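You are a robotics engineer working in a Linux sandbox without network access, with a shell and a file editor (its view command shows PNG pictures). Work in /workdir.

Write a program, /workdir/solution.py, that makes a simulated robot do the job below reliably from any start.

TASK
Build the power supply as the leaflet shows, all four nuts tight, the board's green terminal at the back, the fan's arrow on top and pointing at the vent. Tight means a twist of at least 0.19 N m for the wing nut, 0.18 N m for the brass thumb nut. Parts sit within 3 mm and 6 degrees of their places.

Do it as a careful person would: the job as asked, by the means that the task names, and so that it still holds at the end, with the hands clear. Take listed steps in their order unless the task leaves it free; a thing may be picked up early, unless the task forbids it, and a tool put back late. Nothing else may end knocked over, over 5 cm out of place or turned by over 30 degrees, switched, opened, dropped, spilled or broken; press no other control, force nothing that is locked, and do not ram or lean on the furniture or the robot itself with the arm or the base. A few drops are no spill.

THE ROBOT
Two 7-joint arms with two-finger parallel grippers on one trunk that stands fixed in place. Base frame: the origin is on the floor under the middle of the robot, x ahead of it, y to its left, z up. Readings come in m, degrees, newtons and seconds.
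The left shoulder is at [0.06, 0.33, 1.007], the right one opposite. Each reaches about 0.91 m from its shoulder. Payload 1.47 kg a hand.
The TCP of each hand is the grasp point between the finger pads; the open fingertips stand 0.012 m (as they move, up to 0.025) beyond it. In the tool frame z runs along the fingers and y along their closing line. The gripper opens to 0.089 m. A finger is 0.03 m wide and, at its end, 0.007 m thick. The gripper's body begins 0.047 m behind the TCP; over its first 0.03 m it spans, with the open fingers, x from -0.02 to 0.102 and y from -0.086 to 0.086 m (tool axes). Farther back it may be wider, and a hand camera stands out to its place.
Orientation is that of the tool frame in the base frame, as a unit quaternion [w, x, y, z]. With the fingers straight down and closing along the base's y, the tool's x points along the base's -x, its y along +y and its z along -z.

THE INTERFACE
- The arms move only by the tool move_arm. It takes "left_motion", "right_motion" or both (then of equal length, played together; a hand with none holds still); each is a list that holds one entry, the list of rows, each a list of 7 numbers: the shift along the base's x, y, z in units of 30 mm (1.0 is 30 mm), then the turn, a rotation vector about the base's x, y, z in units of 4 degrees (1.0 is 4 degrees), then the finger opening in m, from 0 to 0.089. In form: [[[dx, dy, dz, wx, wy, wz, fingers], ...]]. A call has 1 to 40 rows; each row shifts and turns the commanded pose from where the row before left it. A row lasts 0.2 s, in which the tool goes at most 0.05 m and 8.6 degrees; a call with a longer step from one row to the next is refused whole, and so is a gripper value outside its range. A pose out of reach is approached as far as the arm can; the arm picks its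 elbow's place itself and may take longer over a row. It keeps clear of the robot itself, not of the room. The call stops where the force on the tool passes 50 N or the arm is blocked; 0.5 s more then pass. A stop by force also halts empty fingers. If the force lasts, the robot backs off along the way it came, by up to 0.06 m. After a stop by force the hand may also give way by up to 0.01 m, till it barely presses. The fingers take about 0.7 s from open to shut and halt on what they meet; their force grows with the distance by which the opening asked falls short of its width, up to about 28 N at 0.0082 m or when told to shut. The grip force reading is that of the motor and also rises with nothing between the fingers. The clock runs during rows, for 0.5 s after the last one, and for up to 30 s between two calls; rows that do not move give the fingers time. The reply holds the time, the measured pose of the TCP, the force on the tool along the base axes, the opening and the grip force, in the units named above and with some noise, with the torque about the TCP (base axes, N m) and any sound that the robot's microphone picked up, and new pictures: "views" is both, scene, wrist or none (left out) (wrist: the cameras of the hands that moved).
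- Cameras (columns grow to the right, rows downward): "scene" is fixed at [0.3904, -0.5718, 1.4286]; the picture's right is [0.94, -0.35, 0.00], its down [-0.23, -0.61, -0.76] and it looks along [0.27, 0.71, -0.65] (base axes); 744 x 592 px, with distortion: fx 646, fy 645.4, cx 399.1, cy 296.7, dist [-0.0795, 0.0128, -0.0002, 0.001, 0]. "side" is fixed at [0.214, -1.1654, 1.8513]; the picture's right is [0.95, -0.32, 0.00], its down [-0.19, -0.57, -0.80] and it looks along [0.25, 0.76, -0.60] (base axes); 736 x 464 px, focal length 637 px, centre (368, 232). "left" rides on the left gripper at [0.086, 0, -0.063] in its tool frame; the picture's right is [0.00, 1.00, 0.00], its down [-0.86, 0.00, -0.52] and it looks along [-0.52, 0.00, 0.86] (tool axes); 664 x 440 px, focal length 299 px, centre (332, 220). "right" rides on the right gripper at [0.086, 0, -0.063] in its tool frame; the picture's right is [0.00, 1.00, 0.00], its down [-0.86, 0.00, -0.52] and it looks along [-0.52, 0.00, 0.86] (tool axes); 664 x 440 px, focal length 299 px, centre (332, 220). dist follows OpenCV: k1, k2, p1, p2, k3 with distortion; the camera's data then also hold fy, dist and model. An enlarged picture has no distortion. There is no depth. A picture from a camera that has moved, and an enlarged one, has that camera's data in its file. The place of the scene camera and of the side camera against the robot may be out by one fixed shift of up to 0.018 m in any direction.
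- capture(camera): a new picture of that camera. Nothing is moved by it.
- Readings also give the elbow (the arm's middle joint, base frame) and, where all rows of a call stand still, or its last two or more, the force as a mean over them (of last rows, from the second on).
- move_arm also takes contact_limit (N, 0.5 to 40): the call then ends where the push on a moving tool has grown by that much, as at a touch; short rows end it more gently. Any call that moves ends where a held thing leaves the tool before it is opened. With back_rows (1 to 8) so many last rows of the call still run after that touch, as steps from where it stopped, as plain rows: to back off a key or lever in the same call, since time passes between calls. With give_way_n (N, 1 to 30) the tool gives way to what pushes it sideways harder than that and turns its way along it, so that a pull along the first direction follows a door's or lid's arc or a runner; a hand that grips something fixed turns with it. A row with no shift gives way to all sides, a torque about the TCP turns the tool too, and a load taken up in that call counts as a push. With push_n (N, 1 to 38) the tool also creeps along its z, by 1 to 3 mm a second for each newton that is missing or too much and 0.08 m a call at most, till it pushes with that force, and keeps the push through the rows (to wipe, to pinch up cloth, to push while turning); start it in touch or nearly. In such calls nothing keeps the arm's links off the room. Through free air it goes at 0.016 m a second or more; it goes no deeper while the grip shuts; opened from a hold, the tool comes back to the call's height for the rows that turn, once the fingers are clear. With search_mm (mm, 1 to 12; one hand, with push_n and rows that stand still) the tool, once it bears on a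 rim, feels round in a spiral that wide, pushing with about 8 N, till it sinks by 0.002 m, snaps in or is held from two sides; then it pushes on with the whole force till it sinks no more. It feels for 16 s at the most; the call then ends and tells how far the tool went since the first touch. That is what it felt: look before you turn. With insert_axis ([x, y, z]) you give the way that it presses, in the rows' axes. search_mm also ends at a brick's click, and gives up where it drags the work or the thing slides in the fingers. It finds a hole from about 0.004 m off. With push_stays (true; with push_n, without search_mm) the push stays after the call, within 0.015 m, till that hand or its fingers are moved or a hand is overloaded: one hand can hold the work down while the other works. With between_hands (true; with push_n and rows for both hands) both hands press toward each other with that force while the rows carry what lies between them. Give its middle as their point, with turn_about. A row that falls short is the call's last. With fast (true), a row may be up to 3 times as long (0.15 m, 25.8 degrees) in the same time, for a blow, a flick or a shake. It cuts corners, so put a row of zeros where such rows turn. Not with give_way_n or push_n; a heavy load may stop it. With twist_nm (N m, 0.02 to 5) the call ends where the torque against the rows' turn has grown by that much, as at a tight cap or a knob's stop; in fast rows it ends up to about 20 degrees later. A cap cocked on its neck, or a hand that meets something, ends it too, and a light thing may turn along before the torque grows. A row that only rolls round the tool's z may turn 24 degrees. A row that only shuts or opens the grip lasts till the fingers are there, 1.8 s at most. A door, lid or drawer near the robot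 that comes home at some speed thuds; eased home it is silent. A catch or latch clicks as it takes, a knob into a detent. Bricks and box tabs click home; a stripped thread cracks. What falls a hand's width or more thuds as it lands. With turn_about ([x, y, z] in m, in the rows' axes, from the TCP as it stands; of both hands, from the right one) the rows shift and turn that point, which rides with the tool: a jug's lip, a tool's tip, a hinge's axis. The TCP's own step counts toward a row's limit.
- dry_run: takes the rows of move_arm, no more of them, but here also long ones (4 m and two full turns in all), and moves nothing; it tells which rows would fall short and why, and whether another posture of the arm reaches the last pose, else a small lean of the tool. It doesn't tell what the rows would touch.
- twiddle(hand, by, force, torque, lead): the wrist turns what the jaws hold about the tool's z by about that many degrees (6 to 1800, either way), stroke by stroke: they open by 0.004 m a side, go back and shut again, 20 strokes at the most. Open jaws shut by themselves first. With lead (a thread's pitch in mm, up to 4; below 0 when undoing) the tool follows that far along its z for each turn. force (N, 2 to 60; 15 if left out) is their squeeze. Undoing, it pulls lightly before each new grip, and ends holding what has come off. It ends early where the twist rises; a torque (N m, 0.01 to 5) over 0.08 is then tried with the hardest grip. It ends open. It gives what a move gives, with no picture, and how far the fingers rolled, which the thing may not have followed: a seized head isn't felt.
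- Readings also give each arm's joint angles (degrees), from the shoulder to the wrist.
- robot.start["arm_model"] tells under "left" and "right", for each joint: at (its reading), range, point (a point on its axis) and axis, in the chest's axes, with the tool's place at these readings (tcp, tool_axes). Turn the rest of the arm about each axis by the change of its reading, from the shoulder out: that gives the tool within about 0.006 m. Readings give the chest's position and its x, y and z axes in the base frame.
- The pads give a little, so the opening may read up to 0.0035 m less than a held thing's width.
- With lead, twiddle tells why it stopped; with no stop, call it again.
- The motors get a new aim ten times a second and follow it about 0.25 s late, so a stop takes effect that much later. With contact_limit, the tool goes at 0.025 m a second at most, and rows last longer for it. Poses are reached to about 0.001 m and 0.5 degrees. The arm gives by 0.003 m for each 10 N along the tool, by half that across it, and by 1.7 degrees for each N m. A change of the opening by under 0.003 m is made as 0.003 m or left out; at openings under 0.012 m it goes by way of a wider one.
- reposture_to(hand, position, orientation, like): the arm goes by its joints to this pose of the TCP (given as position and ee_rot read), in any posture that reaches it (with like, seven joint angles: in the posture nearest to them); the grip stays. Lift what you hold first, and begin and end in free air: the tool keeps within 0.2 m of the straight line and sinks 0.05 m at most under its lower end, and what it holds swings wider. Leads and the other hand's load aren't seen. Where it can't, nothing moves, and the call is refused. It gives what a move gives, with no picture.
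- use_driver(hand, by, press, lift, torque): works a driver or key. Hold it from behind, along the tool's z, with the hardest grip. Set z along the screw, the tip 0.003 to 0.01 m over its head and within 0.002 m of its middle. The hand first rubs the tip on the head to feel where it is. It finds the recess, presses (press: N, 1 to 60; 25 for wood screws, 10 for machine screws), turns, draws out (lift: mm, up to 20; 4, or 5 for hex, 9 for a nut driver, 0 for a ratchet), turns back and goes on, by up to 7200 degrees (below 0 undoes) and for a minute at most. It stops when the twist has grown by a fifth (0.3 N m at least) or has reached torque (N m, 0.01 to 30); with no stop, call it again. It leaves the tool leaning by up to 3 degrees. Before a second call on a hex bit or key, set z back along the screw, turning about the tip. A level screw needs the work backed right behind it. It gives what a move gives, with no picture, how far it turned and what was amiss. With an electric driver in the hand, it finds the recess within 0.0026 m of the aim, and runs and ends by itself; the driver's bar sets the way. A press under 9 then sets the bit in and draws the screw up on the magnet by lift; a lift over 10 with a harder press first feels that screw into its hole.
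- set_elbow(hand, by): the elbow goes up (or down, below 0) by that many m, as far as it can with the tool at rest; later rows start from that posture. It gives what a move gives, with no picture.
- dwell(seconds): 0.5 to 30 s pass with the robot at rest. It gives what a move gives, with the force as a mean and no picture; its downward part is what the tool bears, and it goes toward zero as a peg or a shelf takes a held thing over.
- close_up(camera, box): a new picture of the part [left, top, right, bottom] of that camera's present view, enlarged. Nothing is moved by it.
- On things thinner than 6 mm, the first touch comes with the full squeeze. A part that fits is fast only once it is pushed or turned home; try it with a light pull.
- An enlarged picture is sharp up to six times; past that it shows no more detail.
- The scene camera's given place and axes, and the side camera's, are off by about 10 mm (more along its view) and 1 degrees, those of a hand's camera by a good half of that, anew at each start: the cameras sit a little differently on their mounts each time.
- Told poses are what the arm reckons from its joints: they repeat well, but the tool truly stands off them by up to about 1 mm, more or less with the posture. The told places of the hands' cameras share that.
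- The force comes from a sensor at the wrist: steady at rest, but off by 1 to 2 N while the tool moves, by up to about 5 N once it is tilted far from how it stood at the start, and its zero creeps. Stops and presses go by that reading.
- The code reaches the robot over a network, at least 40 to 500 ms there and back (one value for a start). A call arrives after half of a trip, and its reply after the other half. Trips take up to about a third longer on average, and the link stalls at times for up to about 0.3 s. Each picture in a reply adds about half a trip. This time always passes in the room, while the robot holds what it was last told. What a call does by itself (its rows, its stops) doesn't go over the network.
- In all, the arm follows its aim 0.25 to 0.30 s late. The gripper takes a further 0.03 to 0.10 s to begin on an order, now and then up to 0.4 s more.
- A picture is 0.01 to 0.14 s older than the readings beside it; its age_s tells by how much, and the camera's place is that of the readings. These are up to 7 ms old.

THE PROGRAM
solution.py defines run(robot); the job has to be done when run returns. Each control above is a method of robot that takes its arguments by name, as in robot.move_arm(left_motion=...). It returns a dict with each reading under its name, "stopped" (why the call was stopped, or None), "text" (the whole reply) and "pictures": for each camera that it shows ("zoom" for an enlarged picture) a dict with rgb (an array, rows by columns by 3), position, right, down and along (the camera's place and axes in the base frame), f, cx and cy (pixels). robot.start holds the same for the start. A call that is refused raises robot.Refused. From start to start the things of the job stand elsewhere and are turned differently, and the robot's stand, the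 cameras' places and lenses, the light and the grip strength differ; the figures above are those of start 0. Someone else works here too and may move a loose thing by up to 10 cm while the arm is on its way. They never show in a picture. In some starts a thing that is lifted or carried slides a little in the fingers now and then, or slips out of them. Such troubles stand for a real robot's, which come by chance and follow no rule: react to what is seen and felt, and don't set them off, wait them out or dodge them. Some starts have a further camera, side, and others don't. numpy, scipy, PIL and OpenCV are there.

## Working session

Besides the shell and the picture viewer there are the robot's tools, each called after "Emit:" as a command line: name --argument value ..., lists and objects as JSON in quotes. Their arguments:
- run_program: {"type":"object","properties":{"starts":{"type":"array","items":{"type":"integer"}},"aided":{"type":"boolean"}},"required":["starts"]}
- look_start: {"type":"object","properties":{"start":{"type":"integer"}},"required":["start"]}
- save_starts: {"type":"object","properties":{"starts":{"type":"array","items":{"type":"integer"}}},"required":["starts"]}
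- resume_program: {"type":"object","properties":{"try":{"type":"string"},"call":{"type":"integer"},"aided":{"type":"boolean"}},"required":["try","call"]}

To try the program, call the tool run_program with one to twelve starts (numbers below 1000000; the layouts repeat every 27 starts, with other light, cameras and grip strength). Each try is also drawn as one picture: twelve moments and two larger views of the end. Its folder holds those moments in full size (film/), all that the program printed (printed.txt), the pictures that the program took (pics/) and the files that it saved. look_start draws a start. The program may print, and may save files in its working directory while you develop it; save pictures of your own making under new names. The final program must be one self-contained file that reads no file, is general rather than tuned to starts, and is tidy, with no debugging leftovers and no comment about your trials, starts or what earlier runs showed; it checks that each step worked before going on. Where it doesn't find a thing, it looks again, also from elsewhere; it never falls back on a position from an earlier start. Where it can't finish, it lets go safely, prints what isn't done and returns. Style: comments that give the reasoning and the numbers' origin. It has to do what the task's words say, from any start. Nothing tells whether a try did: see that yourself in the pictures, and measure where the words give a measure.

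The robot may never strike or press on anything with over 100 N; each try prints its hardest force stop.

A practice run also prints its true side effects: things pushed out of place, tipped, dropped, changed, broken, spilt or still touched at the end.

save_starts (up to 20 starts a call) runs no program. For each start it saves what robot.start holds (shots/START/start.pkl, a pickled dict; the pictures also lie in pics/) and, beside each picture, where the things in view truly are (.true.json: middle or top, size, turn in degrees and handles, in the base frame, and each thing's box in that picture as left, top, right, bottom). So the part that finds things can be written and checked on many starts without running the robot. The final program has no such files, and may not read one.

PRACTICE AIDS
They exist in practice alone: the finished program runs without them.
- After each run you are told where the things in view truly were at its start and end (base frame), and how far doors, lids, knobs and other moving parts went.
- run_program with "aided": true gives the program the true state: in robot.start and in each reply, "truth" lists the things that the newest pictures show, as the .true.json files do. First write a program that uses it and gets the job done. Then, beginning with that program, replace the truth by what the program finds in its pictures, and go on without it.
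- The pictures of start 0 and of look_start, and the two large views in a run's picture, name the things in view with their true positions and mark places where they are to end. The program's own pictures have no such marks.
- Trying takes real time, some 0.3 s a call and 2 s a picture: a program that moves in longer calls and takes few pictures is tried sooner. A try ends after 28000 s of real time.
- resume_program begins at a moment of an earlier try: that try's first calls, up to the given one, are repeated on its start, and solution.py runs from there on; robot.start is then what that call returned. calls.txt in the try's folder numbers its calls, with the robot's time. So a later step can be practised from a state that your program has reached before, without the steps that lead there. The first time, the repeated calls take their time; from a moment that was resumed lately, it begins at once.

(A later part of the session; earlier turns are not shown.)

```bash
cd /workdir && cat src/c_vision.py src/d_arm.py
```

```text
# ---------------------------------------------------------------------------
# Vision: shapes are laid over the pictures and moved until their edges agree.
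# ---------------------------------------------------------------------------

# The hand camera in its tool frame, from the robot's description.
CAMERA_MOUNT = np.array([[0, -0.8562, -0.5166, 86], [1, 0, 0, 0], [0, -0.5166, 0.8562, -63], [0, 0, 0, 1]])


class Estimate:
    """A pose to be fitted, with the spread (mm, degrees; along the outer axes) of what is known beforehand."""

    def __init__(self, pose, shift, turn, shape=None):
        self.pose, self.prior, self.shape = pose.copy(), pose.copy(), shape
        self.spread = np.r_[np.broadcast_to(shift, 3), np.broadcast_to(turn, 3)]

    def stiffness(self):
        weighted = np.kron(np.eye(2), self.pose[:3, :3]) / self.spread[:, None]
        return weighted.T @ weighted


class View:
    """A hand camera's picture. The camera stands at tool @ slack @ mount."""

    def __init__(self, picture, tool, slack, mount, screens):
        self.rgb, self.f = picture['rgb'], picture['f']
        # Pixel centres lie half a pixel inside the picture's edges.
        self.centre = np.array([picture['cx'], picture['cy']]) - 0.5
        self.size = np.array(self.rgb.shape[1::-1])
        self.tool, self.slack, self.mount, self.screens = tool, slack, mount, screens
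        # Brass on wood differs in colour more than in shade, and dim pictures have weak edges: boost both.
        grey = self.rgb.mean(-1, keepdims=True, dtype=np.float32)
        self.vivid = (grey + 1.8 * (self.rgb - grey)) * np.float32(np.clip(110 / (np.median(grey) + 1), 1, 2))
        self.levels = {}

    @property
    def camera(self):
        return self.tool @ self.slack.pose @ self.mount.pose

    def project(self, points):
        local = placed(inv(self.camera), points)
        depth = np.maximum(local[..., 2], 1)
        return self.centre + self.f * local[..., :2] / depth[..., None], depth

    def on_level(self, pixels, z):
        """Where the rays through these pixels meet the level plane at that height."""
        camera = self.camera
        rays = (np.asarray(pixels) - self.centre) / self.f @ camera[:3, :2].T + camera[:3, 2]
        return camera[:3, 3] + rays * (z - camera[2, 3]) / rays[..., 2:]

    def inside(self, pixels, margin=3):
        return ((pixels > margin) & (pixels < self.size - 1 - margin)).all(axis=-1)

    def blurred(self, stride):
        octave = int(np.log2(max(stride, 1)) + 0.5)
        if octave not in self.levels:
            self.levels[octave] = cv2.GaussianBlur(self.vivid, (0, 0), 0.7 * 2 ** octave)
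        return self.levels[octave]

    def riding(self):
        """The same view in the tool frame, for things that move with the hand."""
        view = copy.copy(self)
        view.tool, view.slack, view.screens = np.eye(4), Estimate(np.eye(4), 0, 0), [(self.screens[0][0], np.eye(4))]
        return view

    def shows(self, points, shape, pose):
        """Which of these points of a shape are in the picture and not behind anything else."""
        world, eye = placed(pose, points), self.camera[:3, 3]
        pixels, depth = self.project(world)
        keep = self.inside(pixels) & (depth > 20)
        for screen, screen_pose in self.screens:
            if screen is not shape or norm(screen_pose[:3, 3] - pose[:3, 3]) > shape.radius:
                into = inv(screen_pose)
                enters, leaves = screen.crossings(placed(into, world[keep]), placed(into, eye), 0.7)
                keep[keep] = ~(np.maximum(enters, 0) < leaves).any(axis=1)
        return keep

    def contour(self, shape, pose):
        """The shape's edge points that are in sight, with what is needed to compare them with the picture."""
        index, outline = shape.contour(placed(inv(pose), self.camera[:3, 3]))
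        keep = self.shows(shape.points[index], shape, pose)
        index, outline = index[keep], outline[keep]
        world = placed(pose, shape.points[index])
        pixels, depth = self.project(world)
        along = self.project(world + shape.strides[index] @ pose[:3, :3].T)[0] - pixels
        outward = self.project(world + (shape.left + shape.right)[index] @ pose[:3, :3].T)[0] - pixels
        length = norm(along, axis=1) + 1e-9
        normals = along[:, ::-1] * (1, -1) / length[:, None]
        normals[(normals * outward).sum(1) < 0] *= -1
        # An edge between two faces of one colour may not show, so it counts less than the outline.
        return SimpleNamespace(points=shape.points[index], pixels=pixels, normals=normals, scale=depth / self.f,
                               black=shape.on_black[index], weights=length * depth / self.f * (0.5 + 0.5 * outline))

    def match(self, body, reach):
        """Pairs each edge point of the body with the likeliest edge within reach (mm) along its normal."""
        edge = self.contour(body.shape, body.pose)
        count = len(edge.points)
        if count < 5:
            return None
        edge.reach = max(reach / np.median(edge.scale), 1.5)
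        stride = max(1.0, edge.reach / 6)
        half = int(np.ceil(edge.reach / stride)) + 2
        steps = np.arange(-half, half + 1) * stride
        across = edge.normals[:, None, None] * steps[:, None]
        along = (edge.normals[:, ::-1] * (1, -1))[:, None, None] * (np.arange(-1, 2) * stride)[:, None, None]
        grid = (edge.pixels[:, None, None] + across + along).astype(np.float32).reshape(count, -1, 2)
        patch = cv2.remap(self.blurred(stride), grid, None, cv2.INTER_LINEAR, borderMode=cv2.BORDER_REPLICATE)
        patch = patch.reshape(count, 3, -1, 3)
        change = (patch[:, :, 2:] - patch[:, :, :-2]).mean(1)
        rise = norm(change, axis=-1) * ((change.sum(-1) > 0) | ~edge.black[:, None])
        drift = norm(patch[:, 2, 2:-2] - patch[:, 0, 2:-2], axis=-1)
        before, peak, after = rise[:, :-2], rise[:, 1:-1], rise[:, 2:]
        # Grain gives steps of a few grey levels; a true edge is stronger and runs along the model's.
        clarity = np.clip((peak - 1.5 * drift - 4) / 12, 0, 1) * (peak >= before) * (peak >= after)
        merit = clarity * peak ** 0.4 * np.exp(-(steps[2:-2] / edge.reach) ** 2)
        best = np.arange(count), merit.argmax(axis=1)
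        between = (before - after)[best] / np.minimum(2 * (before + after - 2 * peak)[best], -1e-3)
        edge.offsets = steps[2:-2][best[1]] + np.clip(between, -0.5, 0.5) * stride
        edge.found = edge.pixels + edge.normals * edge.offsets[:, None]
        edge.clarity = clarity[best]
        return edge


def fit(unknowns, sightings, reaches=(3, 1.5, 0.8, 0.4)):
    """Moves the unknown estimates till the edges of each (body, view) agree: robust Gauss-Newton."""
    for reach in reaches:
        matches = [(body, view, match) for body, view in sightings if (match := view.match(body, reach))]
        for _ in range(3):
            stiffness = block_diag(*(e.stiffness() for e in unknowns))
            strays = [inv(e.pose) @ e.prior for e in unknowns]
            pull = stiffness @ np.concatenate([np.r_[s[:3, 3], turn_of(s)] for s in strays])
            for body, view, match in matches:
                world = placed(body.pose, match.points)
                pixels, depth = view.project(world)
                normals = match.normals
                misses = ((match.found - pixels) * normals).sum(1)
                # The direction in space, per pixel, in which each point must move to cross its edge.
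                slopes = np.c_[normals, -((pixels - view.centre) * normals).sum(1) / view.f]
                slopes = slopes @ view.camera[:3, :3].T * (view.f / depth)[:, None]
                frames = {body: (body.pose, 1), view.mount: (view.camera, -1),
                          view.slack: (view.tool @ view.slack.pose, -1)}
                jacobian = np.zeros((len(world), len(unknowns), 6))
                for i, unknown in enumerate(unknowns):
                    if unknown in frames:
                        pose, sign = frames[unknown]
                        twists = np.radians(np.cross(world - pose[:3, 3], slopes))
                        jacobian[:, i] = sign * np.c_[slopes @ pose[:3, :3], twists @ pose[:3, :3]]
                jacobian = jacobian.reshape(len(world), -1)
                # Edges are good to 0.4 px and the model to 0.15 mm; errors stay alike over some 5 mm of edge.
                variance = 0.4 ** 2 + (0.15 / match.scale) ** 2
                weights = match.clarity * match.weights / 5 / variance
                weights = weights / (1 + (3 * misses / match.reach) ** 2)
                stiffness += jacobian.T @ (jacobian * weights[:, None])
                pull += jacobian.T @ (misses * weights)
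            for unknown, step in zip(unknowns, np.linalg.solve(stiffness, pull).reshape(-1, 6)):
                unknown.pose = unknown.pose @ frame(step[:3], step[3:])


def agreement(body, views):
    """The share of the body's edges in sight that the pictures confirm, and the length in sight (mm)."""
    confirmed = total = 0.0
    for view in views:
        if match := view.match(body, 0.6):
            near = np.exp(-(match.offsets / match.reach) ** 2)
            confirmed += match.weights @ (match.clarity * near)
            total += match.weights.sum()
    return confirmed / (total + 1e-6), total


def slide(shape, poses, view, span):
    """Slides each pose level by up to span, to where the picture's edges run most like its own; best first."""
    middle = placed(poses[0], shape.middle)
    pixel, depth = view.project(middle)
    # Coarse cells forgive the few degrees between one trial pose and the next.
    cell = max(1.0, min(shape.radius / 12, 4) * view.f / depth)
    scope, body = (int(1.3 * size * view.f / depth / cell) + 2 for size in (span, shape.radius))
    half = scope + body
    warp = np.c_[np.eye(2) * cell, pixel - half * cell]
    small = cv2.warpAffine(view.blurred(cell), warp, (2 * half + 1,) * 2, borderMode=cv2.BORDER_REPLICATE,
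                           flags=cv2.INTER_LINEAR | cv2.WARP_INVERSE_MAP)
    # Squaring a gradient drops its sign, so that the three colours can be summed.
    field = (((cv2.Sobel(small, -1, 1, 0) + 1j * cv2.Sobel(small, -1, 0, 1)) / 4) ** 2).sum(-1)
    strength = np.sqrt(abs(field))
    # An edge counts where it is clear, and little beside a stronger one.
    strength = np.clip((strength - 4) / 14, 0, 1) * (strength / cv2.dilate(strength + 1e-6, np.ones((3, 3))))
    directions = np.arange(12)[:, None, None] * np.pi / 6
    responses = strength * np.maximum(np.cos(np.angle(field) - directions), 0) ** 2
    windows = np.lib.stride_tricks.sliding_window_view(np.float32(responses), (2 * scope + 1,) * 2, axis=(1, 2))
    beyond = norm(np.mgrid[-scope:scope + 1, -scope:scope + 1], axis=0) > scope
    results = []
    for pose in poses:
        edge = view.contour(shape, pose)
        if len(edge.points) < 10:
            continue
        own = placed(pose, shape.middle)
        cells = np.clip(np.round((edge.pixels - view.project(own)[0]) / cell).astype(int) + body, 0, 2 * body)
        direction = np.round(azimuth(edge.normals) / 15).astype(int) % 12
        score = np.tensordot(np.float32(edge.weights), windows[direction, cells[:, 1], cells[:, 0]] - 0.2, 1)
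        _, best, _, where = cv2.minMaxLoc(score - 1e4 * beyond)
        moved = view.on_level(pixel + (np.array(where) - scope) * cell, own[2])
        results.append((best, frame(moved - own) @ pose))
    return sorted(results, key=lambda result: -result[0])


def calibrate(views, chassis=None):
    """Fits a camera's mount to the open fingers, which ride with it, and to the chassis, which stays."""
    mount, own = views[0].mount, [view.riding() for view in views]
    hand = Estimate(np.eye(4), 0, 0, fingers(OPEN, links=False))
    for view in own:
        view.screens = []
    sightings = [(hand, view) for view in own]
    if chassis is None:
        # The mount can be further off than an edge can be followed, so start from all round.
        trials = []
        for shift in itertools.product((-12, -4, 4, 12), (-12, -4, 4, 12), (-20, -10, 0, 10, 20)):
            mount.pose = CAMERA_MOUNT @ frame(shift)
            fit([mount], sightings, (5, 2.5, 1))
            trials.append((agreement(hand, own)[0], mount.pose))
        mount.pose = max(trials, key=lambda trial: trial[0])[1]
    else:
        sightings += [(chassis, view) for view in views]
        fit([mount, chassis, *{view.slack: 0 for view in views}], sightings, (4, 2, 1, 0.5))
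    return agreement(hand, own)[0]


# ---------------------------------------------------------------------------
# The arms.
# ---------------------------------------------------------------------------

DOWN = frame(turn=(180, 0, 0))  # fingers straight down, the camera on the +x side


def aimed(heading, tilt):
    """The tool with its camera on the side of this azimuth, and its fingers tipped toward that side."""
    return frame(turn=(0, 0, heading)) @ frame(turn=(0, -tilt, 0)) @ DOWN


class Arm:
    """One arm with its hand and camera."""

    def __init__(self, robot, side):
        self.robot, self.side, self.reading = robot, side, robot.start
        model = robot.start['arm_model'][side]
        chest = np.eye(4)
        chest[:3, :3], chest[:3, 3] = np.transpose(robot.start['chest axes']), robot.start['chest position']
        self.zero, self.limits = np.array(model['at']), np.array(model['range'])
        self.pivots = 1000 * placed(chest, model['point'])
        self.axes = np.array(model['axis']) @ chest[:3, :3].T
        self.axes /= norm(self.axes, axis=1)[:, None]
        self.zero_tool = frame(1000 * placed(chest, model['tcp']))
        self.zero_tool[:3, :3] = Rotation.from_matrix(chest[:3, :3] @ np.transpose(model['tool_axes'])).as_matrix()
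        self.shoulder = self.pivots[0]
        self.aim, self.opening = self.pose, OPEN
        # The description allows the camera about 6 mm and 0.6 degrees of error on its mount.
        self.mount = Estimate(CAMERA_MOUNT, 6, 0.6)

    # Readings

    def read(self, name):
        return np.array(self.reading[f'{self.side}_{name}'])

    @property
    def pose(self):
        return frame(1000 * self.read('position'), Rotation.from_quat(np.roll(self.read('ee_rot'), -1)).as_rotvec(True))

    @property
    def width(self):
        return 1000 * float(self.read('gripper_width'))

    # Kinematics

    def chain(self, joints):
        """Tool poses, joint places and joint axes for a stack of joint angles."""
        motion = np.tile(np.eye(4), (len(joints), 1, 1))
        pivots, axes = [], []
        for pivot, axis, angles in zip(self.pivots, self.axes, (joints - self.zero).T):
            pivots.append(motion[:, :3, :3] @ pivot + motion[:, :3, 3])
            axes.append(motion[:, :3, :3] @ axis)
            motion[:, :3, :3] = motion[:, :3, :3] @ Rotation.from_rotvec(np.outer(angles, axis), True).as_matrix()
            motion[:, :3, 3] = pivots[-1] - motion[:, :3, :3] @ pivot
        return motion @ self.zero_tool, np.stack(pivots, 1), np.stack(axes, 1)

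    def solve(self, poses):
        """Joint angles with the elbow up for a stack of tool poses, and whether each is a sound posture."""
        joints = np.tile([0., 15, 0, 95, 0, 60, 0], (len(poses), 1))
        ahead = self.chain(joints[:1])[0][0, :3, 3] - self.shoulder
        wrists = poses[:, :3, 3] - 247 * poses[:, :3, 2] - self.shoulder
        joints[:, 0] = (azimuth(wrists) - azimuth(ahead)) * np.sign(self.axes[0, 2])
        tools, _, axes = self.chain(joints)
        have, want = tools[:, :3, 0], poses[:, :3, 0]
        joints[:, 6] = np.degrees(np.arctan2((np.cross(have, want) * axes[:, 6]).sum(1), (have * want).sum(1)))
        # The joints that swing the elbow aside are used sparingly.
        freedom = np.array([1, 1, 0.3, 1, 0.7, 1, 1])
        for _ in range(30):
            tools, pivots, axes = self.chain(joints)
            miss = np.c_[poses[:, :3, 3] - tools[:, :3, 3], 250 * np.radians(turn_of(poses @ inv(tools)))]
            slopes = np.concatenate([np.cross(axes, tools[:, None, :3, 3] - pivots), 250 * axes], 2) * freedom[:, None]
            damping = (10 + 0.3 * (miss ** 2).sum(1))[:, None, None] * np.eye(6)
            step = slopes @ np.linalg.solve(slopes.transpose(0, 2, 1) @ slopes + damping, miss[..., None])
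            joints = wrapped(joints + np.degrees(step[..., 0]) * freedom)
            joints[:, 3] = np.maximum(joints[:, 3], 28)
        # Straight moves let the elbow wander, which needs spare travel; a straight wrist would flip over.
        spare = np.minimum(joints - self.limits[:, 0], self.limits[:, 1] - joints)
        return joints, (norm(miss, axis=1) < 1) & (spare.min(1) > 15) & (joints[:, 5] > 12)

    def spare_reach(self, poses):
        """How much further the arm could stretch: 645 mm to a wrist that lies 247 mm back and 76 mm aside."""
        way = poses[..., :3, 3] - self.shoulder
        along = (way * poses[..., :3, 2]).sum(-1)
        aside = np.sqrt(np.maximum((way ** 2).sum(-1) - along ** 2, 0))
        return 645 - np.hypot(along - 247, aside - 76)

    def bearing(self, points):
        return azimuth(points - self.shoulder)

    def lean_and_spin(self, poses):
        """The tool's lean from straight down (a rotation vector), and its camera's azimuth less the arm's."""
        pivot = np.cross(-Z, poses[..., :3, 2])
        lean = pivot * (angle_between(-Z, poses[..., :3, 2]) / (norm(pivot, axis=-1) + 1e-9))[..., None]
        side = Rotation.from_rotvec(-lean, degrees=True).apply(np.array(poses[..., :3, 0]))
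        return lean, wrapped(azimuth(side) - self.bearing(poses[..., :3, 3]))

    def way(self, start, goal, step=45, turn=7.5):
        """Poses along the straight line, turning the way round that keeps the last joint off its stop."""
        ends = np.array([start, goal])
        leans, spins = self.lean_and_spin(ends)
        places = ends[:, :3, 3]
        headings = spins + self.bearing(places)
        angle = np.hypot(norm(leans[1] - leans[0]), headings[1] - headings[0])
        count = int(np.ceil(max(norm(places[1] - places[0]) / step, angle / turn, 1)))
        shares = [np.array([1 - i / count, i / count]) for i in range(1, count + 1)]
        return [frame(s @ places, s @ leans) @ aimed(s @ headings, 0) for s in shares]

    # Controls

    def call(self, control, **arguments):
        self.reading = getattr(self.robot, control)(**arguments)
        trace(self, control, arguments)  #DEV
        if self.reading['stopped']:
            self.aim = self.pose
        return self.reading['stopped']

    def play(self, poses, openings=None, **limits):
        """Goes through the poses, a row each. Returns why it was stopped, or None."""
        openings = np.broadcast_to(self.opening if openings is None else openings, len(poses))
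        for first in range(0, len(poses), 40):
            rows = []
            for pose, self.opening in zip(poses[first:first + 40], openings[first:]):
                shift, turn = pose[:3, 3] - self.aim[:3, 3], turn_of(pose @ inv(self.aim))
                rows.append([float(v) for v in (*shift / 30, *turn / 4, self.opening / 1000)])
                self.aim = pose.copy()
            if stopped := self.call('move_arm', **{f'{self.side}_motion': [rows]}, **limits):
                return stopped
        return None

    def glide(self, goal, opening=None, step=45, rest=0, **limits):
        return self.play(self.way(self.aim, goal, step) + [goal] * rest, opening, **limits)

    def shift(self, by, **details):
        return self.glide(frame(by) @ self.aim, **details)

    def settle(self, goal):
        """Takes out what is left of the arm's error, which its readings show."""
        for _ in range(3):
            miss = goal[:3, 3] - self.pose[:3, 3]
            if not 0.3 < norm(miss) < 5:
                break
            self.shift(miss, rest=1)

    def grip(self, opening):
        self.play([self.aim] * 2, opening)

    def swing(self, goal):
        """Goes by the joints, which also brings the elbow back up. Returns whether it got there."""
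        like = self.solve(goal[None])[0][0]
        orientation = np.roll(Rotation.from_matrix(goal[:3, :3]).as_quat(), 1)
        try:
            stopped = self.call('reposture_to', hand=self.side, position=(goal[:3, 3] / 1000).tolist(),
                                orientation=orientation.tolist(), like=like.tolist())
        except self.robot.Refused:
            return False
        if not stopped:
            self.aim = goal.copy()
        return not stopped

    def at(self, goal, within=3):
        return norm(self.pose[:3, 3] - goal[:3, 3]) < within and norm(turn_of(inv(goal) @ self.pose)) < 2

    def look(self, *targets, screens=()):
        """One picture for each target: None for the whole view, or (point, radius) for an enlarged one."""
        # The tool truly stands up to a millimetre off its reading, alike for all pictures from one place.
        slack = Estimate(np.eye(4), 0.5, 0.1)
        views = []
        for target in targets:
            if target is None:
                picture = self.robot.capture(camera=self.side)['pictures'][self.side]
            else:
                x, y, depth = placed(inv(self.pose @ self.mount.pose), target[0])
                size = np.array([332, 220])
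                half = size * np.clip(299 * target[1] / depth / 220, 1 / 6, 1)
                centre = np.clip(size + 299 * np.array([x, y]) / depth, half, 2 * size - half)
                window = np.r_[centre - half, centre + half].round().astype(int).tolist()
                picture = self.robot.close_up(camera=self.side, box=window)['pictures']['zoom']
            # The picture tells the hand's turn more finely than the rounded quaternion does.
            turn = Rotation.from_matrix(np.c_[picture['right'], picture['down'], picture['along']]).as_matrix()
            tool = self.pose
            tool[:3, :3] = turn @ CAMERA_MOUNT[:3, :3].T
            views.append(View(picture, tool, slack, self.mount, [(fingers(round(self.width)), tool), *screens]))
            views[-1].hand, views[-1].width = self.side, self.width  #DEV
        return views

    def vantage(self, target, distance, spin=0):
        """A pose within reach that shows the target just over the fingers, from as nearly above as can be."""
        sight = CAMERA_MOUNT @ frame(turn=(8, 0, 0))
        for back, tilt, turn in itertools.product((1, 1.3), (39, 30, 50, 20, 60), (spin, spin / 2)):
            pose = aimed(self.bearing(target) + turn, tilt)
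            pose = frame(target - placed(pose @ sight, (0, 0, distance * back))) @ pose
            if self.spare_reach(pose) > 10 and self.solve(pose[None])[1][0]:
                return pose
        return None
```

```bash
cd /workdir && cat src/e_kinds.py src/f_bench.py
```

```text
# ---------------------------------------------------------------------------
# The kinds of part: how they may lie and how they can be held.
# ---------------------------------------------------------------------------

GRIP = [('tool', float, (4, 4)), ('width', float), ('cost', float), ('firm', bool)]


def pinch(centre, width, patch, turn=(0, 0, 0), pitch=135, cost=0.0):
    """A firm place for the jaws: they close along its y and touch a patch of these half sizes along its x and z."""
    spots = box(np.linspace(-1, 1, 7) * patch[0], (0,), np.linspace(-1, 1, 7) * patch[1])
    return SimpleNamespace(pose=frame(centre, turn), width=width, pairs=spots[:, None], firm=True, cost=cost,
                           pitches=range(-pitch, pitch + 1, 15))


def loose_pinch(shape, attitude, pitches=range(-180, 180, 15)):
    """Where jaws that close along the attitude's y meet the shape; it may swivel there. None if it would slip out."""
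    points = placed(inv(attitude), shape.points)
    low, high = points[:, 1].min(), points[:, 1].max()
    near, far = points[points[:, 1] < low + 0.25], points[points[:, 1] > high - 0.25]
    apart = norm((near[:, None] - far)[..., ::2], axis=-1)
    facing = apart.min(1) < apart.min() + 1
    pairs = np.stack([near, far[apart.argmin(1)]], axis=1)[facing]
    # Rubber surely holds two points that lie within 20 degrees of its closing line.
    skew = np.degrees(np.arctan2(apart.min(), high - low))
    if skew > 20 or high - low > OPEN - 8:
        return None
    centre = pairs.mean((0, 1))
    return SimpleNamespace(pose=attitude @ frame(centre), width=high - low, pairs=pairs - centre, firm=False,
                           cost=0.5 + (skew / 18) ** 2, pitches=pitches)


def grips_of(pinches, depths=(1, 2, 3, 4.5, 6.5, 9, 13), asides=(-9, 0, 9)):
    """The poses of the tool, in the part's frame, that put enough of a pinch between the pads, each with its cost."""
    grips = []
    for place in filter(None, pinches):
        tip = fingertip(place.width)
        shifts = box(asides, (0,), np.array(depths) - tip)
        for pitch in place.pitches:
            x, _, z = np.moveaxis(placed(inv(aimed(0, pitch)), place.pairs) - shifts[:, None, None], -1, 0)
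            # The rubber is 29 mm wide and starts nearly a millimetre up the finger.
            inset = np.minimum(14.5 - abs(x), tip - 0.85 - z).min(-1)
            covered = (inset > 0).mean(-1)
            costs = place.cost + 2 * (1 - covered) + 1.5 / (0.7 + inset.mean(-1).clip(0)) + abs(shifts[:, 0]) / 50
            grips += [(place.pose @ aimed(0, pitch) @ frame(shifts[i]), place.width, costs[i], place.firm)
                      for i in np.flatnonzero(covered > (0.35 if place.firm else 0.22))]
    return np.array(grips, GRIP).view(np.recarray)


class Kind:
    """What the parts of one sort share.

    fold: in how many turns about its axis it looks alike (0 for all). rests: the attitudes, as tilt and roll,
    in which it lies still on level ground. pedestal: how high it is laid out. lean: how far off upright it safely rights
    itself when let go. drop: from how high over its seat it may slide down by itself.
    """

    def __init__(self, name, shape, fold, pinches, loose=(), rests=((0, 0),), pedestal=0, lean=0, drop=1,
                 entry=0, thread=0, reversible=False):
        self.name, self.shape, self.fold, self.rests, self.pedestal = name, shape, fold, rests, pedestal
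        self.lean, self.drop, self.reversible = lean, drop, reversible
        self.entry, self.thread = entry, thread
        self.turns = np.array([frame(turn=(0, 0, yaw)) for yaw in range(0, 360, 360 // fold if fold else 15)])
        self.flip = turned_about(shape.middle, (0, 180, 0))
        self.grips = grips_of([*pinches, *(loose_pinch(shape, frame(turn=turn)) for turn in loose)])

    def all_round(self, rests, step):
        """The attitudes of these rests that differ, a step of yaw apart."""
        return [frame(turn=(0, 0, yaw)) @ frame(turn=(0, tilt, 0)) @ frame(turn=(0, 0, roll)) for tilt, roll in rests
                for yaw in range(0, 360 if tilt % 180 else 360 // (self.fold or 360), step)]

    def alike(self, pose):
        """The poses that cannot be told from this one; for a round part, one of them has its y level."""
        if not self.fold:
            pose = pose @ frame(turn=(0, 0, azimuth(pose[2])))
        poses = pose @ self.turns
        return np.vstack([poses, poses @ self.flip]) if self.reversible else poses


SPACER = Kind('spacer', washer_shape(7.05, 14, 3.5), 0, [pinch((0, 0, 7), 14, (0, 6.5))],
              rests=((0, 0), (90, 0)), lean=20, drop=12, entry=23, reversible=True)
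THUMB_NUT = Kind('thumb nut', thumb_nut_shape(), 0, [pinch((0, 0, 9), 23.6, (0, 4.5), pitch=180)],
                 rests=((0, 0), (90, 0), (50, 0), (180, 0)), lean=15, entry=7, thread=4)
WING_NUT = Kind('wing nut', wing_nut_shape(), 2, [pinch((0, 0, 4), 14, (0, 3.5), (0, 0, 90), 60)],
                loose=[(0, 0, roll) for roll in (-16.3, -8, 0, 8, 16.3)],
                rests=((0, 0), (90, -16.3), (90, 16.3), (180, 0)), lean=25, entry=7, thread=4)
PAD = Kind('rubber pad', washer_shape(28, 3, 3.75), 0, [pinch((0, 0, 1.5), 56, (0, 1.3), pitch=45)],
           pedestal=10.7, drop=12, entry=44, reversible=True)
DISC = Kind('steel disc', washer_shape(24, 2, 3.75), 0, [pinch((0, 0, 1), 48, (0, 0.9), pitch=45)],
            pedestal=10.7, drop=3, entry=9, reversible=True)
TRANSFORMER = Kind('transformer', transformer_shape(), 0, [pinch((0, 0, 16), 60, (0, 9))],
                   rests=((0, 0), (90, 0)), lean=10, entry=41, reversible=True)
BOARD = Kind('board', board_shape(), 1,
             [pinch((0, y, 1), 70.2, (8, 0.9), (0, 0, yaw), 45, abs(y) / 25) for yaw in (-90, 90)
              for y in (-35, -18, 0, 18, 35)], pedestal=12.2, drop=3, entry=9)
FAN = Kind('fan', fan_shape(), 1,
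           [pinch((0, 0, 48), 60, (8, 9), (0, 0, yaw), 180) for yaw in (0, 180)] +
           [pinch((0, 0, 53), 20, (12, 5), (0, 0, yaw), 60, 0.5) for yaw in (-90, 90)],
           loose=[(-90, 0, 0), (90, 0, 0)], rests=((0, 0), (-90, 0), (90, 0)), lean=8, drop=18, entry=35)
LARGE, SMALL = (PAD, DISC, TRANSFORMER, BOARD, FAN), (SPACER, THUMB_NUT, WING_NUT)

# The leaflet's steps, with the seats in the chassis frame. Their heights add up the parts beneath.
STEPS = [(SPACER, [(x, y, 0) for x, y, _ in THREADED_STUDS + PLAIN_STUDS]), (BOARD, [(58, 0, 14)]),
         (THUMB_NUT, [(x, y, 16) for x, y, _ in THREADED_STUDS]),
         *((kind, [(x, y, z) for x, y, _ in BOLTS])
           for kind, z in ((PAD, 0), (TRANSFORMER, 3), (DISC, 35.2), (WING_NUT, 37.2))),
         (FAN, [(127.5, 0, 0)])]


class Part(Estimate):
    """A part of the kit; raised is the height of its pedestal, foot the level it reaches down to when tipped."""

    def __init__(self, kind, pose, shift=3, turn=12, raised=0, foot=None):
        super().__init__(pose, shift, turn, kind.shape)
        self.kind, self.raised, self.foot, self.views = kind, raised, foot, []

    @property
    def middle(self):
        return placed(self.pose, self.shape.middle)


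# ---------------------------------------------------------------------------
# The bench: what stands where, and finding parts on it.
# ---------------------------------------------------------------------------

class Relief:
    """The height of the bench and of the solids on it, mapped in the chassis frame, a millimetre to a cell."""

    def __init__(self, chassis, solids):
        self.into = frame((700, 400, 0)) @ inv(chassis)
        self.maps = {0: np.full((900, 1400), TABLE_Z, np.float32)}
        for corners in sorted(solids, key=lambda corners: corners[:, 2].max()):
            cv2.fillConvexPoly(self.maps[0], cv2.convexHull(self.cells(corners)), corners[:, 2].max())

    def cells(self, points):
        return (points @ self.into[:2, :3].T + self.into[:2, 3] + 0.5).astype(np.int32)

    def height(self, points, margin=0):
        """The greatest height within the margin of each point; with a margin below 0, the least."""
        if margin not in self.maps:
            reach = cv2.getStructuringElement(cv2.MORPH_ELLIPSE, (2 * abs(margin) + 1,) * 2)
            self.maps[margin] = (cv2.dilate if margin > 0 else cv2.erode)(self.maps[0], reach)
        cells = self.cells(points)
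        return self.maps[margin][cells[..., 1].clip(0, 899), cells[..., 0].clip(0, 1399)]

    def intrusion(self, points, poses, margin):
        """How deep the points, carried by each pose, lie in the relief; below 0, how far they clear it."""
        world = points @ np.swapaxes(poses[..., :3, :3], -1, -2) + poses[..., None, :3, 3]
        return (self.height(world, margin) - world[..., 2]).max(-1)

    def gap(self, part):
        """How far the part floats over the ground (or lies in it, below 0), giving it the benefit of the doubt."""
        low, high = (-self.intrusion(part.shape.points, part.pose, margin) - part.raised for margin in (2, -2))
        return max(low, 0) + min(high, 0)


def standing(shape, attitude, point):
    """The pose with this attitude that has the shape's middle over the point and its lowest corner level with it."""
    pose = attitude @ frame(-shape.middle)
    return frame(point - Z * placed(pose, shape.points)[:, 2].min()) @ pose


def read_arrow(fan):
    """Turns the fan's pose to suit the white arrow and label in its views. Returns whether no doubt is left."""
    arrow = box(range(-7, 8), range(-8, 9), (60,))
    arrow = arrow[abs(arrow[:, 1]) < np.where(arrow[:, 0] < 0.8, 3.2, 1.17 * (8 - arrow[:, 0]))]
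    marks = [(arrow, box((-5, 5), (-18, -13, 13, 18), (60,)), Z),
             (box((10,), range(-6, 7, 2), range(24, 37, 2)), box((10,), (-24, 24), (6, 54)), X)]
    poses = [fan.pose @ turned_about(fan.shape.middle, (roll, 0, 0)) @ turned_about(fan.shape.middle, (0, 0, yaw))
             for roll in range(0, 360, 90) for yaw in (0, 180)]
    votes = np.zeros(len(poses))
    for (i, pose), view, (white, black, normal) in itertools.product(enumerate(poses), fan.views, marks):
        if angle_between(pose[:3, :3] @ normal, view.camera[:3, 3] - placed(pose, white[0])) < 75:
            pixels = [view.project(placed(pose, spots[view.shows(spots, fan.shape, pose)]))[0].round().astype(int)
                      for spots in (white, black)]
            light, dark = (view.vivid[spots[:, 1], spots[:, 0]].mean(-1) + 10 for spots in pixels)
            if len(dark):
                # A mark is some three times as bright as the plastic beside it, whatever the light.
                votes[i] += np.clip(2 * np.log(light / np.median(dark)) - 1.1, -0.5, 0.5).sum()
    fan.prior = fan.pose = poses[votes.argmax()]
    fan.votes = votes  #DEV
    return np.diff(np.sort(votes))[-1] > 12


def grip_seen(view, kind, expected):
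    """The pose of a held part in the tool frame, as the picture shows it; None if it doesn't."""
    view = view.riding()
    # The jaws fix it along their closing line. It most likely stayed as it was taken, but it may have slid or swung.
    trials = [Part(kind, expected, (1, 0.3, 0.7), (1.5, 2, 1.5))]
    trials += [Part(kind, frame((x, 0, z)) @ turned_about((0, 0, 18), (0, swing, 0)) @ expected, (3, 0.5, 3), (5, 12, 5))
               for x, z, swing in itertools.product((0, -5, 5), (0, 5), (0, -20, 20))]
    for part in trials:
        fit([part], [(part, view)], (3, 1.5, 0.8, 0.4))
        part.share = agreement(part, [view])[0]
    best = max(trials, key=lambda part: part.share + 0.06 * (part is trials[0]))
    log('grip', kind.name, trials.index(best), best.share, trials[0].share, pv(best.pose @ inv(expected)))  #DEV
    snap(view, [best], f'grip {best.share:.2f}')  #DEV
    return best.pose if best.share > 0.4 else None


class Bench:
    """What is known of the bench."""

    def __init__(self, chassis):
        self.chassis, self.leaflet = chassis, None
        self.loose, self.fitted, self.pedestals = [], [], []

    def point(self, x, y, z=0):
        return placed(self.chassis.pose, (x, y, z))

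    def bodies(self, without=None):
        return [body for body in (self.chassis, *self.fitted, *self.loose) if body is not without]

    def screens(self, without=None):
        return [(body.shape, body.pose) for body in self.bodies(without)]

    def relief(self, bodies):
        solids = [placed(self.chassis.pose, level) for level in (MAT, TRAY)] + self.pedestals
        solids += [placed(body.pose, solid) for body in bodies for solid in body.shape.solids]
        if self.leaflet:
            solids += [placed(self.leaflet.pose, box((-215, 215), (0.577 * z - 12, 300), (z,)))
                       for z in range(10, 270, 10)]
        return Relief(self.chassis.pose, solids)

    def oddities(self, view, large):
        """A grid of points on the bench, and how much the colours round each suggest a large or a small part."""
        grid = placed(self.chassis.pose, np.dstack([*np.meshgrid(np.arange(-510, 490, 2), np.arange(-243, 230, 2)),
                                                    np.zeros((237, 500))]))
        ground = self.relief([]).height(grid)
        grid[..., 2] = ground + 3
        pixels = view.project(grid)[0].astype(np.float32)
        colours = np.log(cv2.remap(cv2.GaussianBlur(np.float32(view.rgb), (3, 3), 0), pixels, None, 1) + 8)
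        # Shadows change the shade much and the hue little.
        shade = colours.mean(-1, keepdims=True)
        looks = (colours - shade) / 0.25 + shade / 1.2
        clear = view.inside(pixels) & (cv2.remap(self.covered(view), pixels, None, cv2.INTER_NEAREST) == 0)
        usual = np.zeros_like(looks)
        for level in np.unique(ground[clear]):
            usual[ground == level] = np.median(looks[clear & (ground == level)], axis=0)
        if large:
            odd = np.clip(norm(looks - usual, axis=-1) - 0.5, 0, 1)
        else:
            # The mat's edges and lines run along the grid, so they blend in with their row or with their column.
            looks[~clear] = usual[~clear]
            near = [np.median([np.roll(looks, step, axis) for step in range(-20, 21, 4)], axis=0) for axis in (0, 1)]
            odd = np.clip(norm(looks - near, axis=-1).min(0) - 0.15, 0, 1)
        return grid, cv2.GaussianBlur(odd * clear, (0, 0), 8 if large else 2.5)

    def covered(self, view):
        """The pixels taken up by the fingers and by things that are known."""
        mask = np.zeros(view.rgb.shape[:2], np.uint8)
        bodies = self.bodies() + [self.leaflet] * bool(self.leaflet)
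        solids = [placed(pose, solid) for shape, pose in [view.screens[0]] + [(b.shape, b.pose) for b in bodies]
                  for solid in shape.solids]
        for corners in solids + self.pedestals:
            cv2.fillConvexPoly(mask, cv2.convexHull(view.project(corners)[0].clip(-9e3, 9e3).astype(np.int32)), 1)
        return cv2.dilate(mask, np.ones((9, 9)))

    def trials(self, view, point, kind, span, ground):
        """The likeliest ways for a part of this kind to lie near the point."""
        round_about = ring(kind.shape.radius + span / 2, 0)
        heights = ground.height(point + round_about)
        low, high = heights.min(), np.percentile(heights, 85)
        attitudes = kind.all_round(kind.rests, 15)
        # On level ground only its place and yaw are free; at a step it may also be tipped downhill.
        level = dict(shift=(4, 4, 0.5), turn=(0.7, 0.7, 15))
        ways = [(z, raised, attitudes, level) for z in {low, high} for raised in {0, kind.pedestal}]
        if high > low:
            axis = np.cross((heights - heights.mean()) @ round_about, Z)
            tipped = [frame(turn=axis / norm(axis) * tip) @ attitude for tip in (17, 34) for attitude in attitudes]
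            ways.append((low, 0, tipped, dict(foot=low)))
        for z, raised, attitudes, traits in ways:
            spot = view.on_level(view.project(point)[0], z + raised + 3) - 3 * Z
            found = slide(kind.shape, [standing(kind.shape, attitude, spot) for attitude in attitudes], view, span)
            yield from (Part(kind, pose, raised=raised, **traits) for _, pose in found[:2 + len(found) // 12])

    def recognise(self, view, point, kinds, span, guesses=()):
        """The part, of one of these kinds, that best explains the picture near the point; None if none does."""
        ground = self.relief([self.chassis, *self.fitted])
        trials = [*guesses] + [part for kind in kinds for part in self.trials(view, point, kind, span, ground)]
        for count, reaches in ((None, (2.5, 1.2)), (5, (1.5, 0.8, 0.4))):
            trials = trials[:count]
            for part in trials:
                # One picture tells distance poorly, so move the part along its line of sight till it rests.
                ray = part.middle - view.camera[:3, 3]
                part.prior = part.pose = frame(ray / abs(ray[2]) * np.clip(ground.gap(part), -15, 15)) @ part.pose
                fit([part], [(part, view)], reaches)
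                part.share, length = agreement(part, [view])
                # Chance confirms about a third of any outline; what is confirmed beyond that is evidence.
                doubt = 0.33 + 0.02 * abs(ground.gap(part))
                if part.foot is not None:
                    # A tipped pose can be bent to fit anything, so it has to do better and reach the lower ground.
                    doubt += 0.04 + 0.02 * abs(placed(part.pose, part.shape.points)[:, 2].min() - part.foot)
                part.evidence = (part.share - doubt) * length
            trials.sort(key=lambda part: -part.evidence)
        self.last_trials = trials  #DEV
        if not trials or trials[0].share < 0.5 or trials[0].evidence < trials[0].shape.radius:
            return None
        # What is half hidden is easily taken for something else.
        best = trials[0]
        return best if view.shows(best.shape.points, best.shape, best.pose).mean() > 0.55 else None

    def add(self, part):
        self.loose.append(part)
        if part.raised:
            # The pedestal stays behind as an obstacle. It is hidden under the part, so a little smaller.
            plate = placed(part.pose, part.shape.solids[0] * (0.8, 0.8, 0))
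            self.pedestals = [other for other in self.pedestals if norm(other.mean(0) - plate.mean(0)) > 15]
            self.pedestals.append(np.vstack([plate, plate - part.raised * Z]))
```

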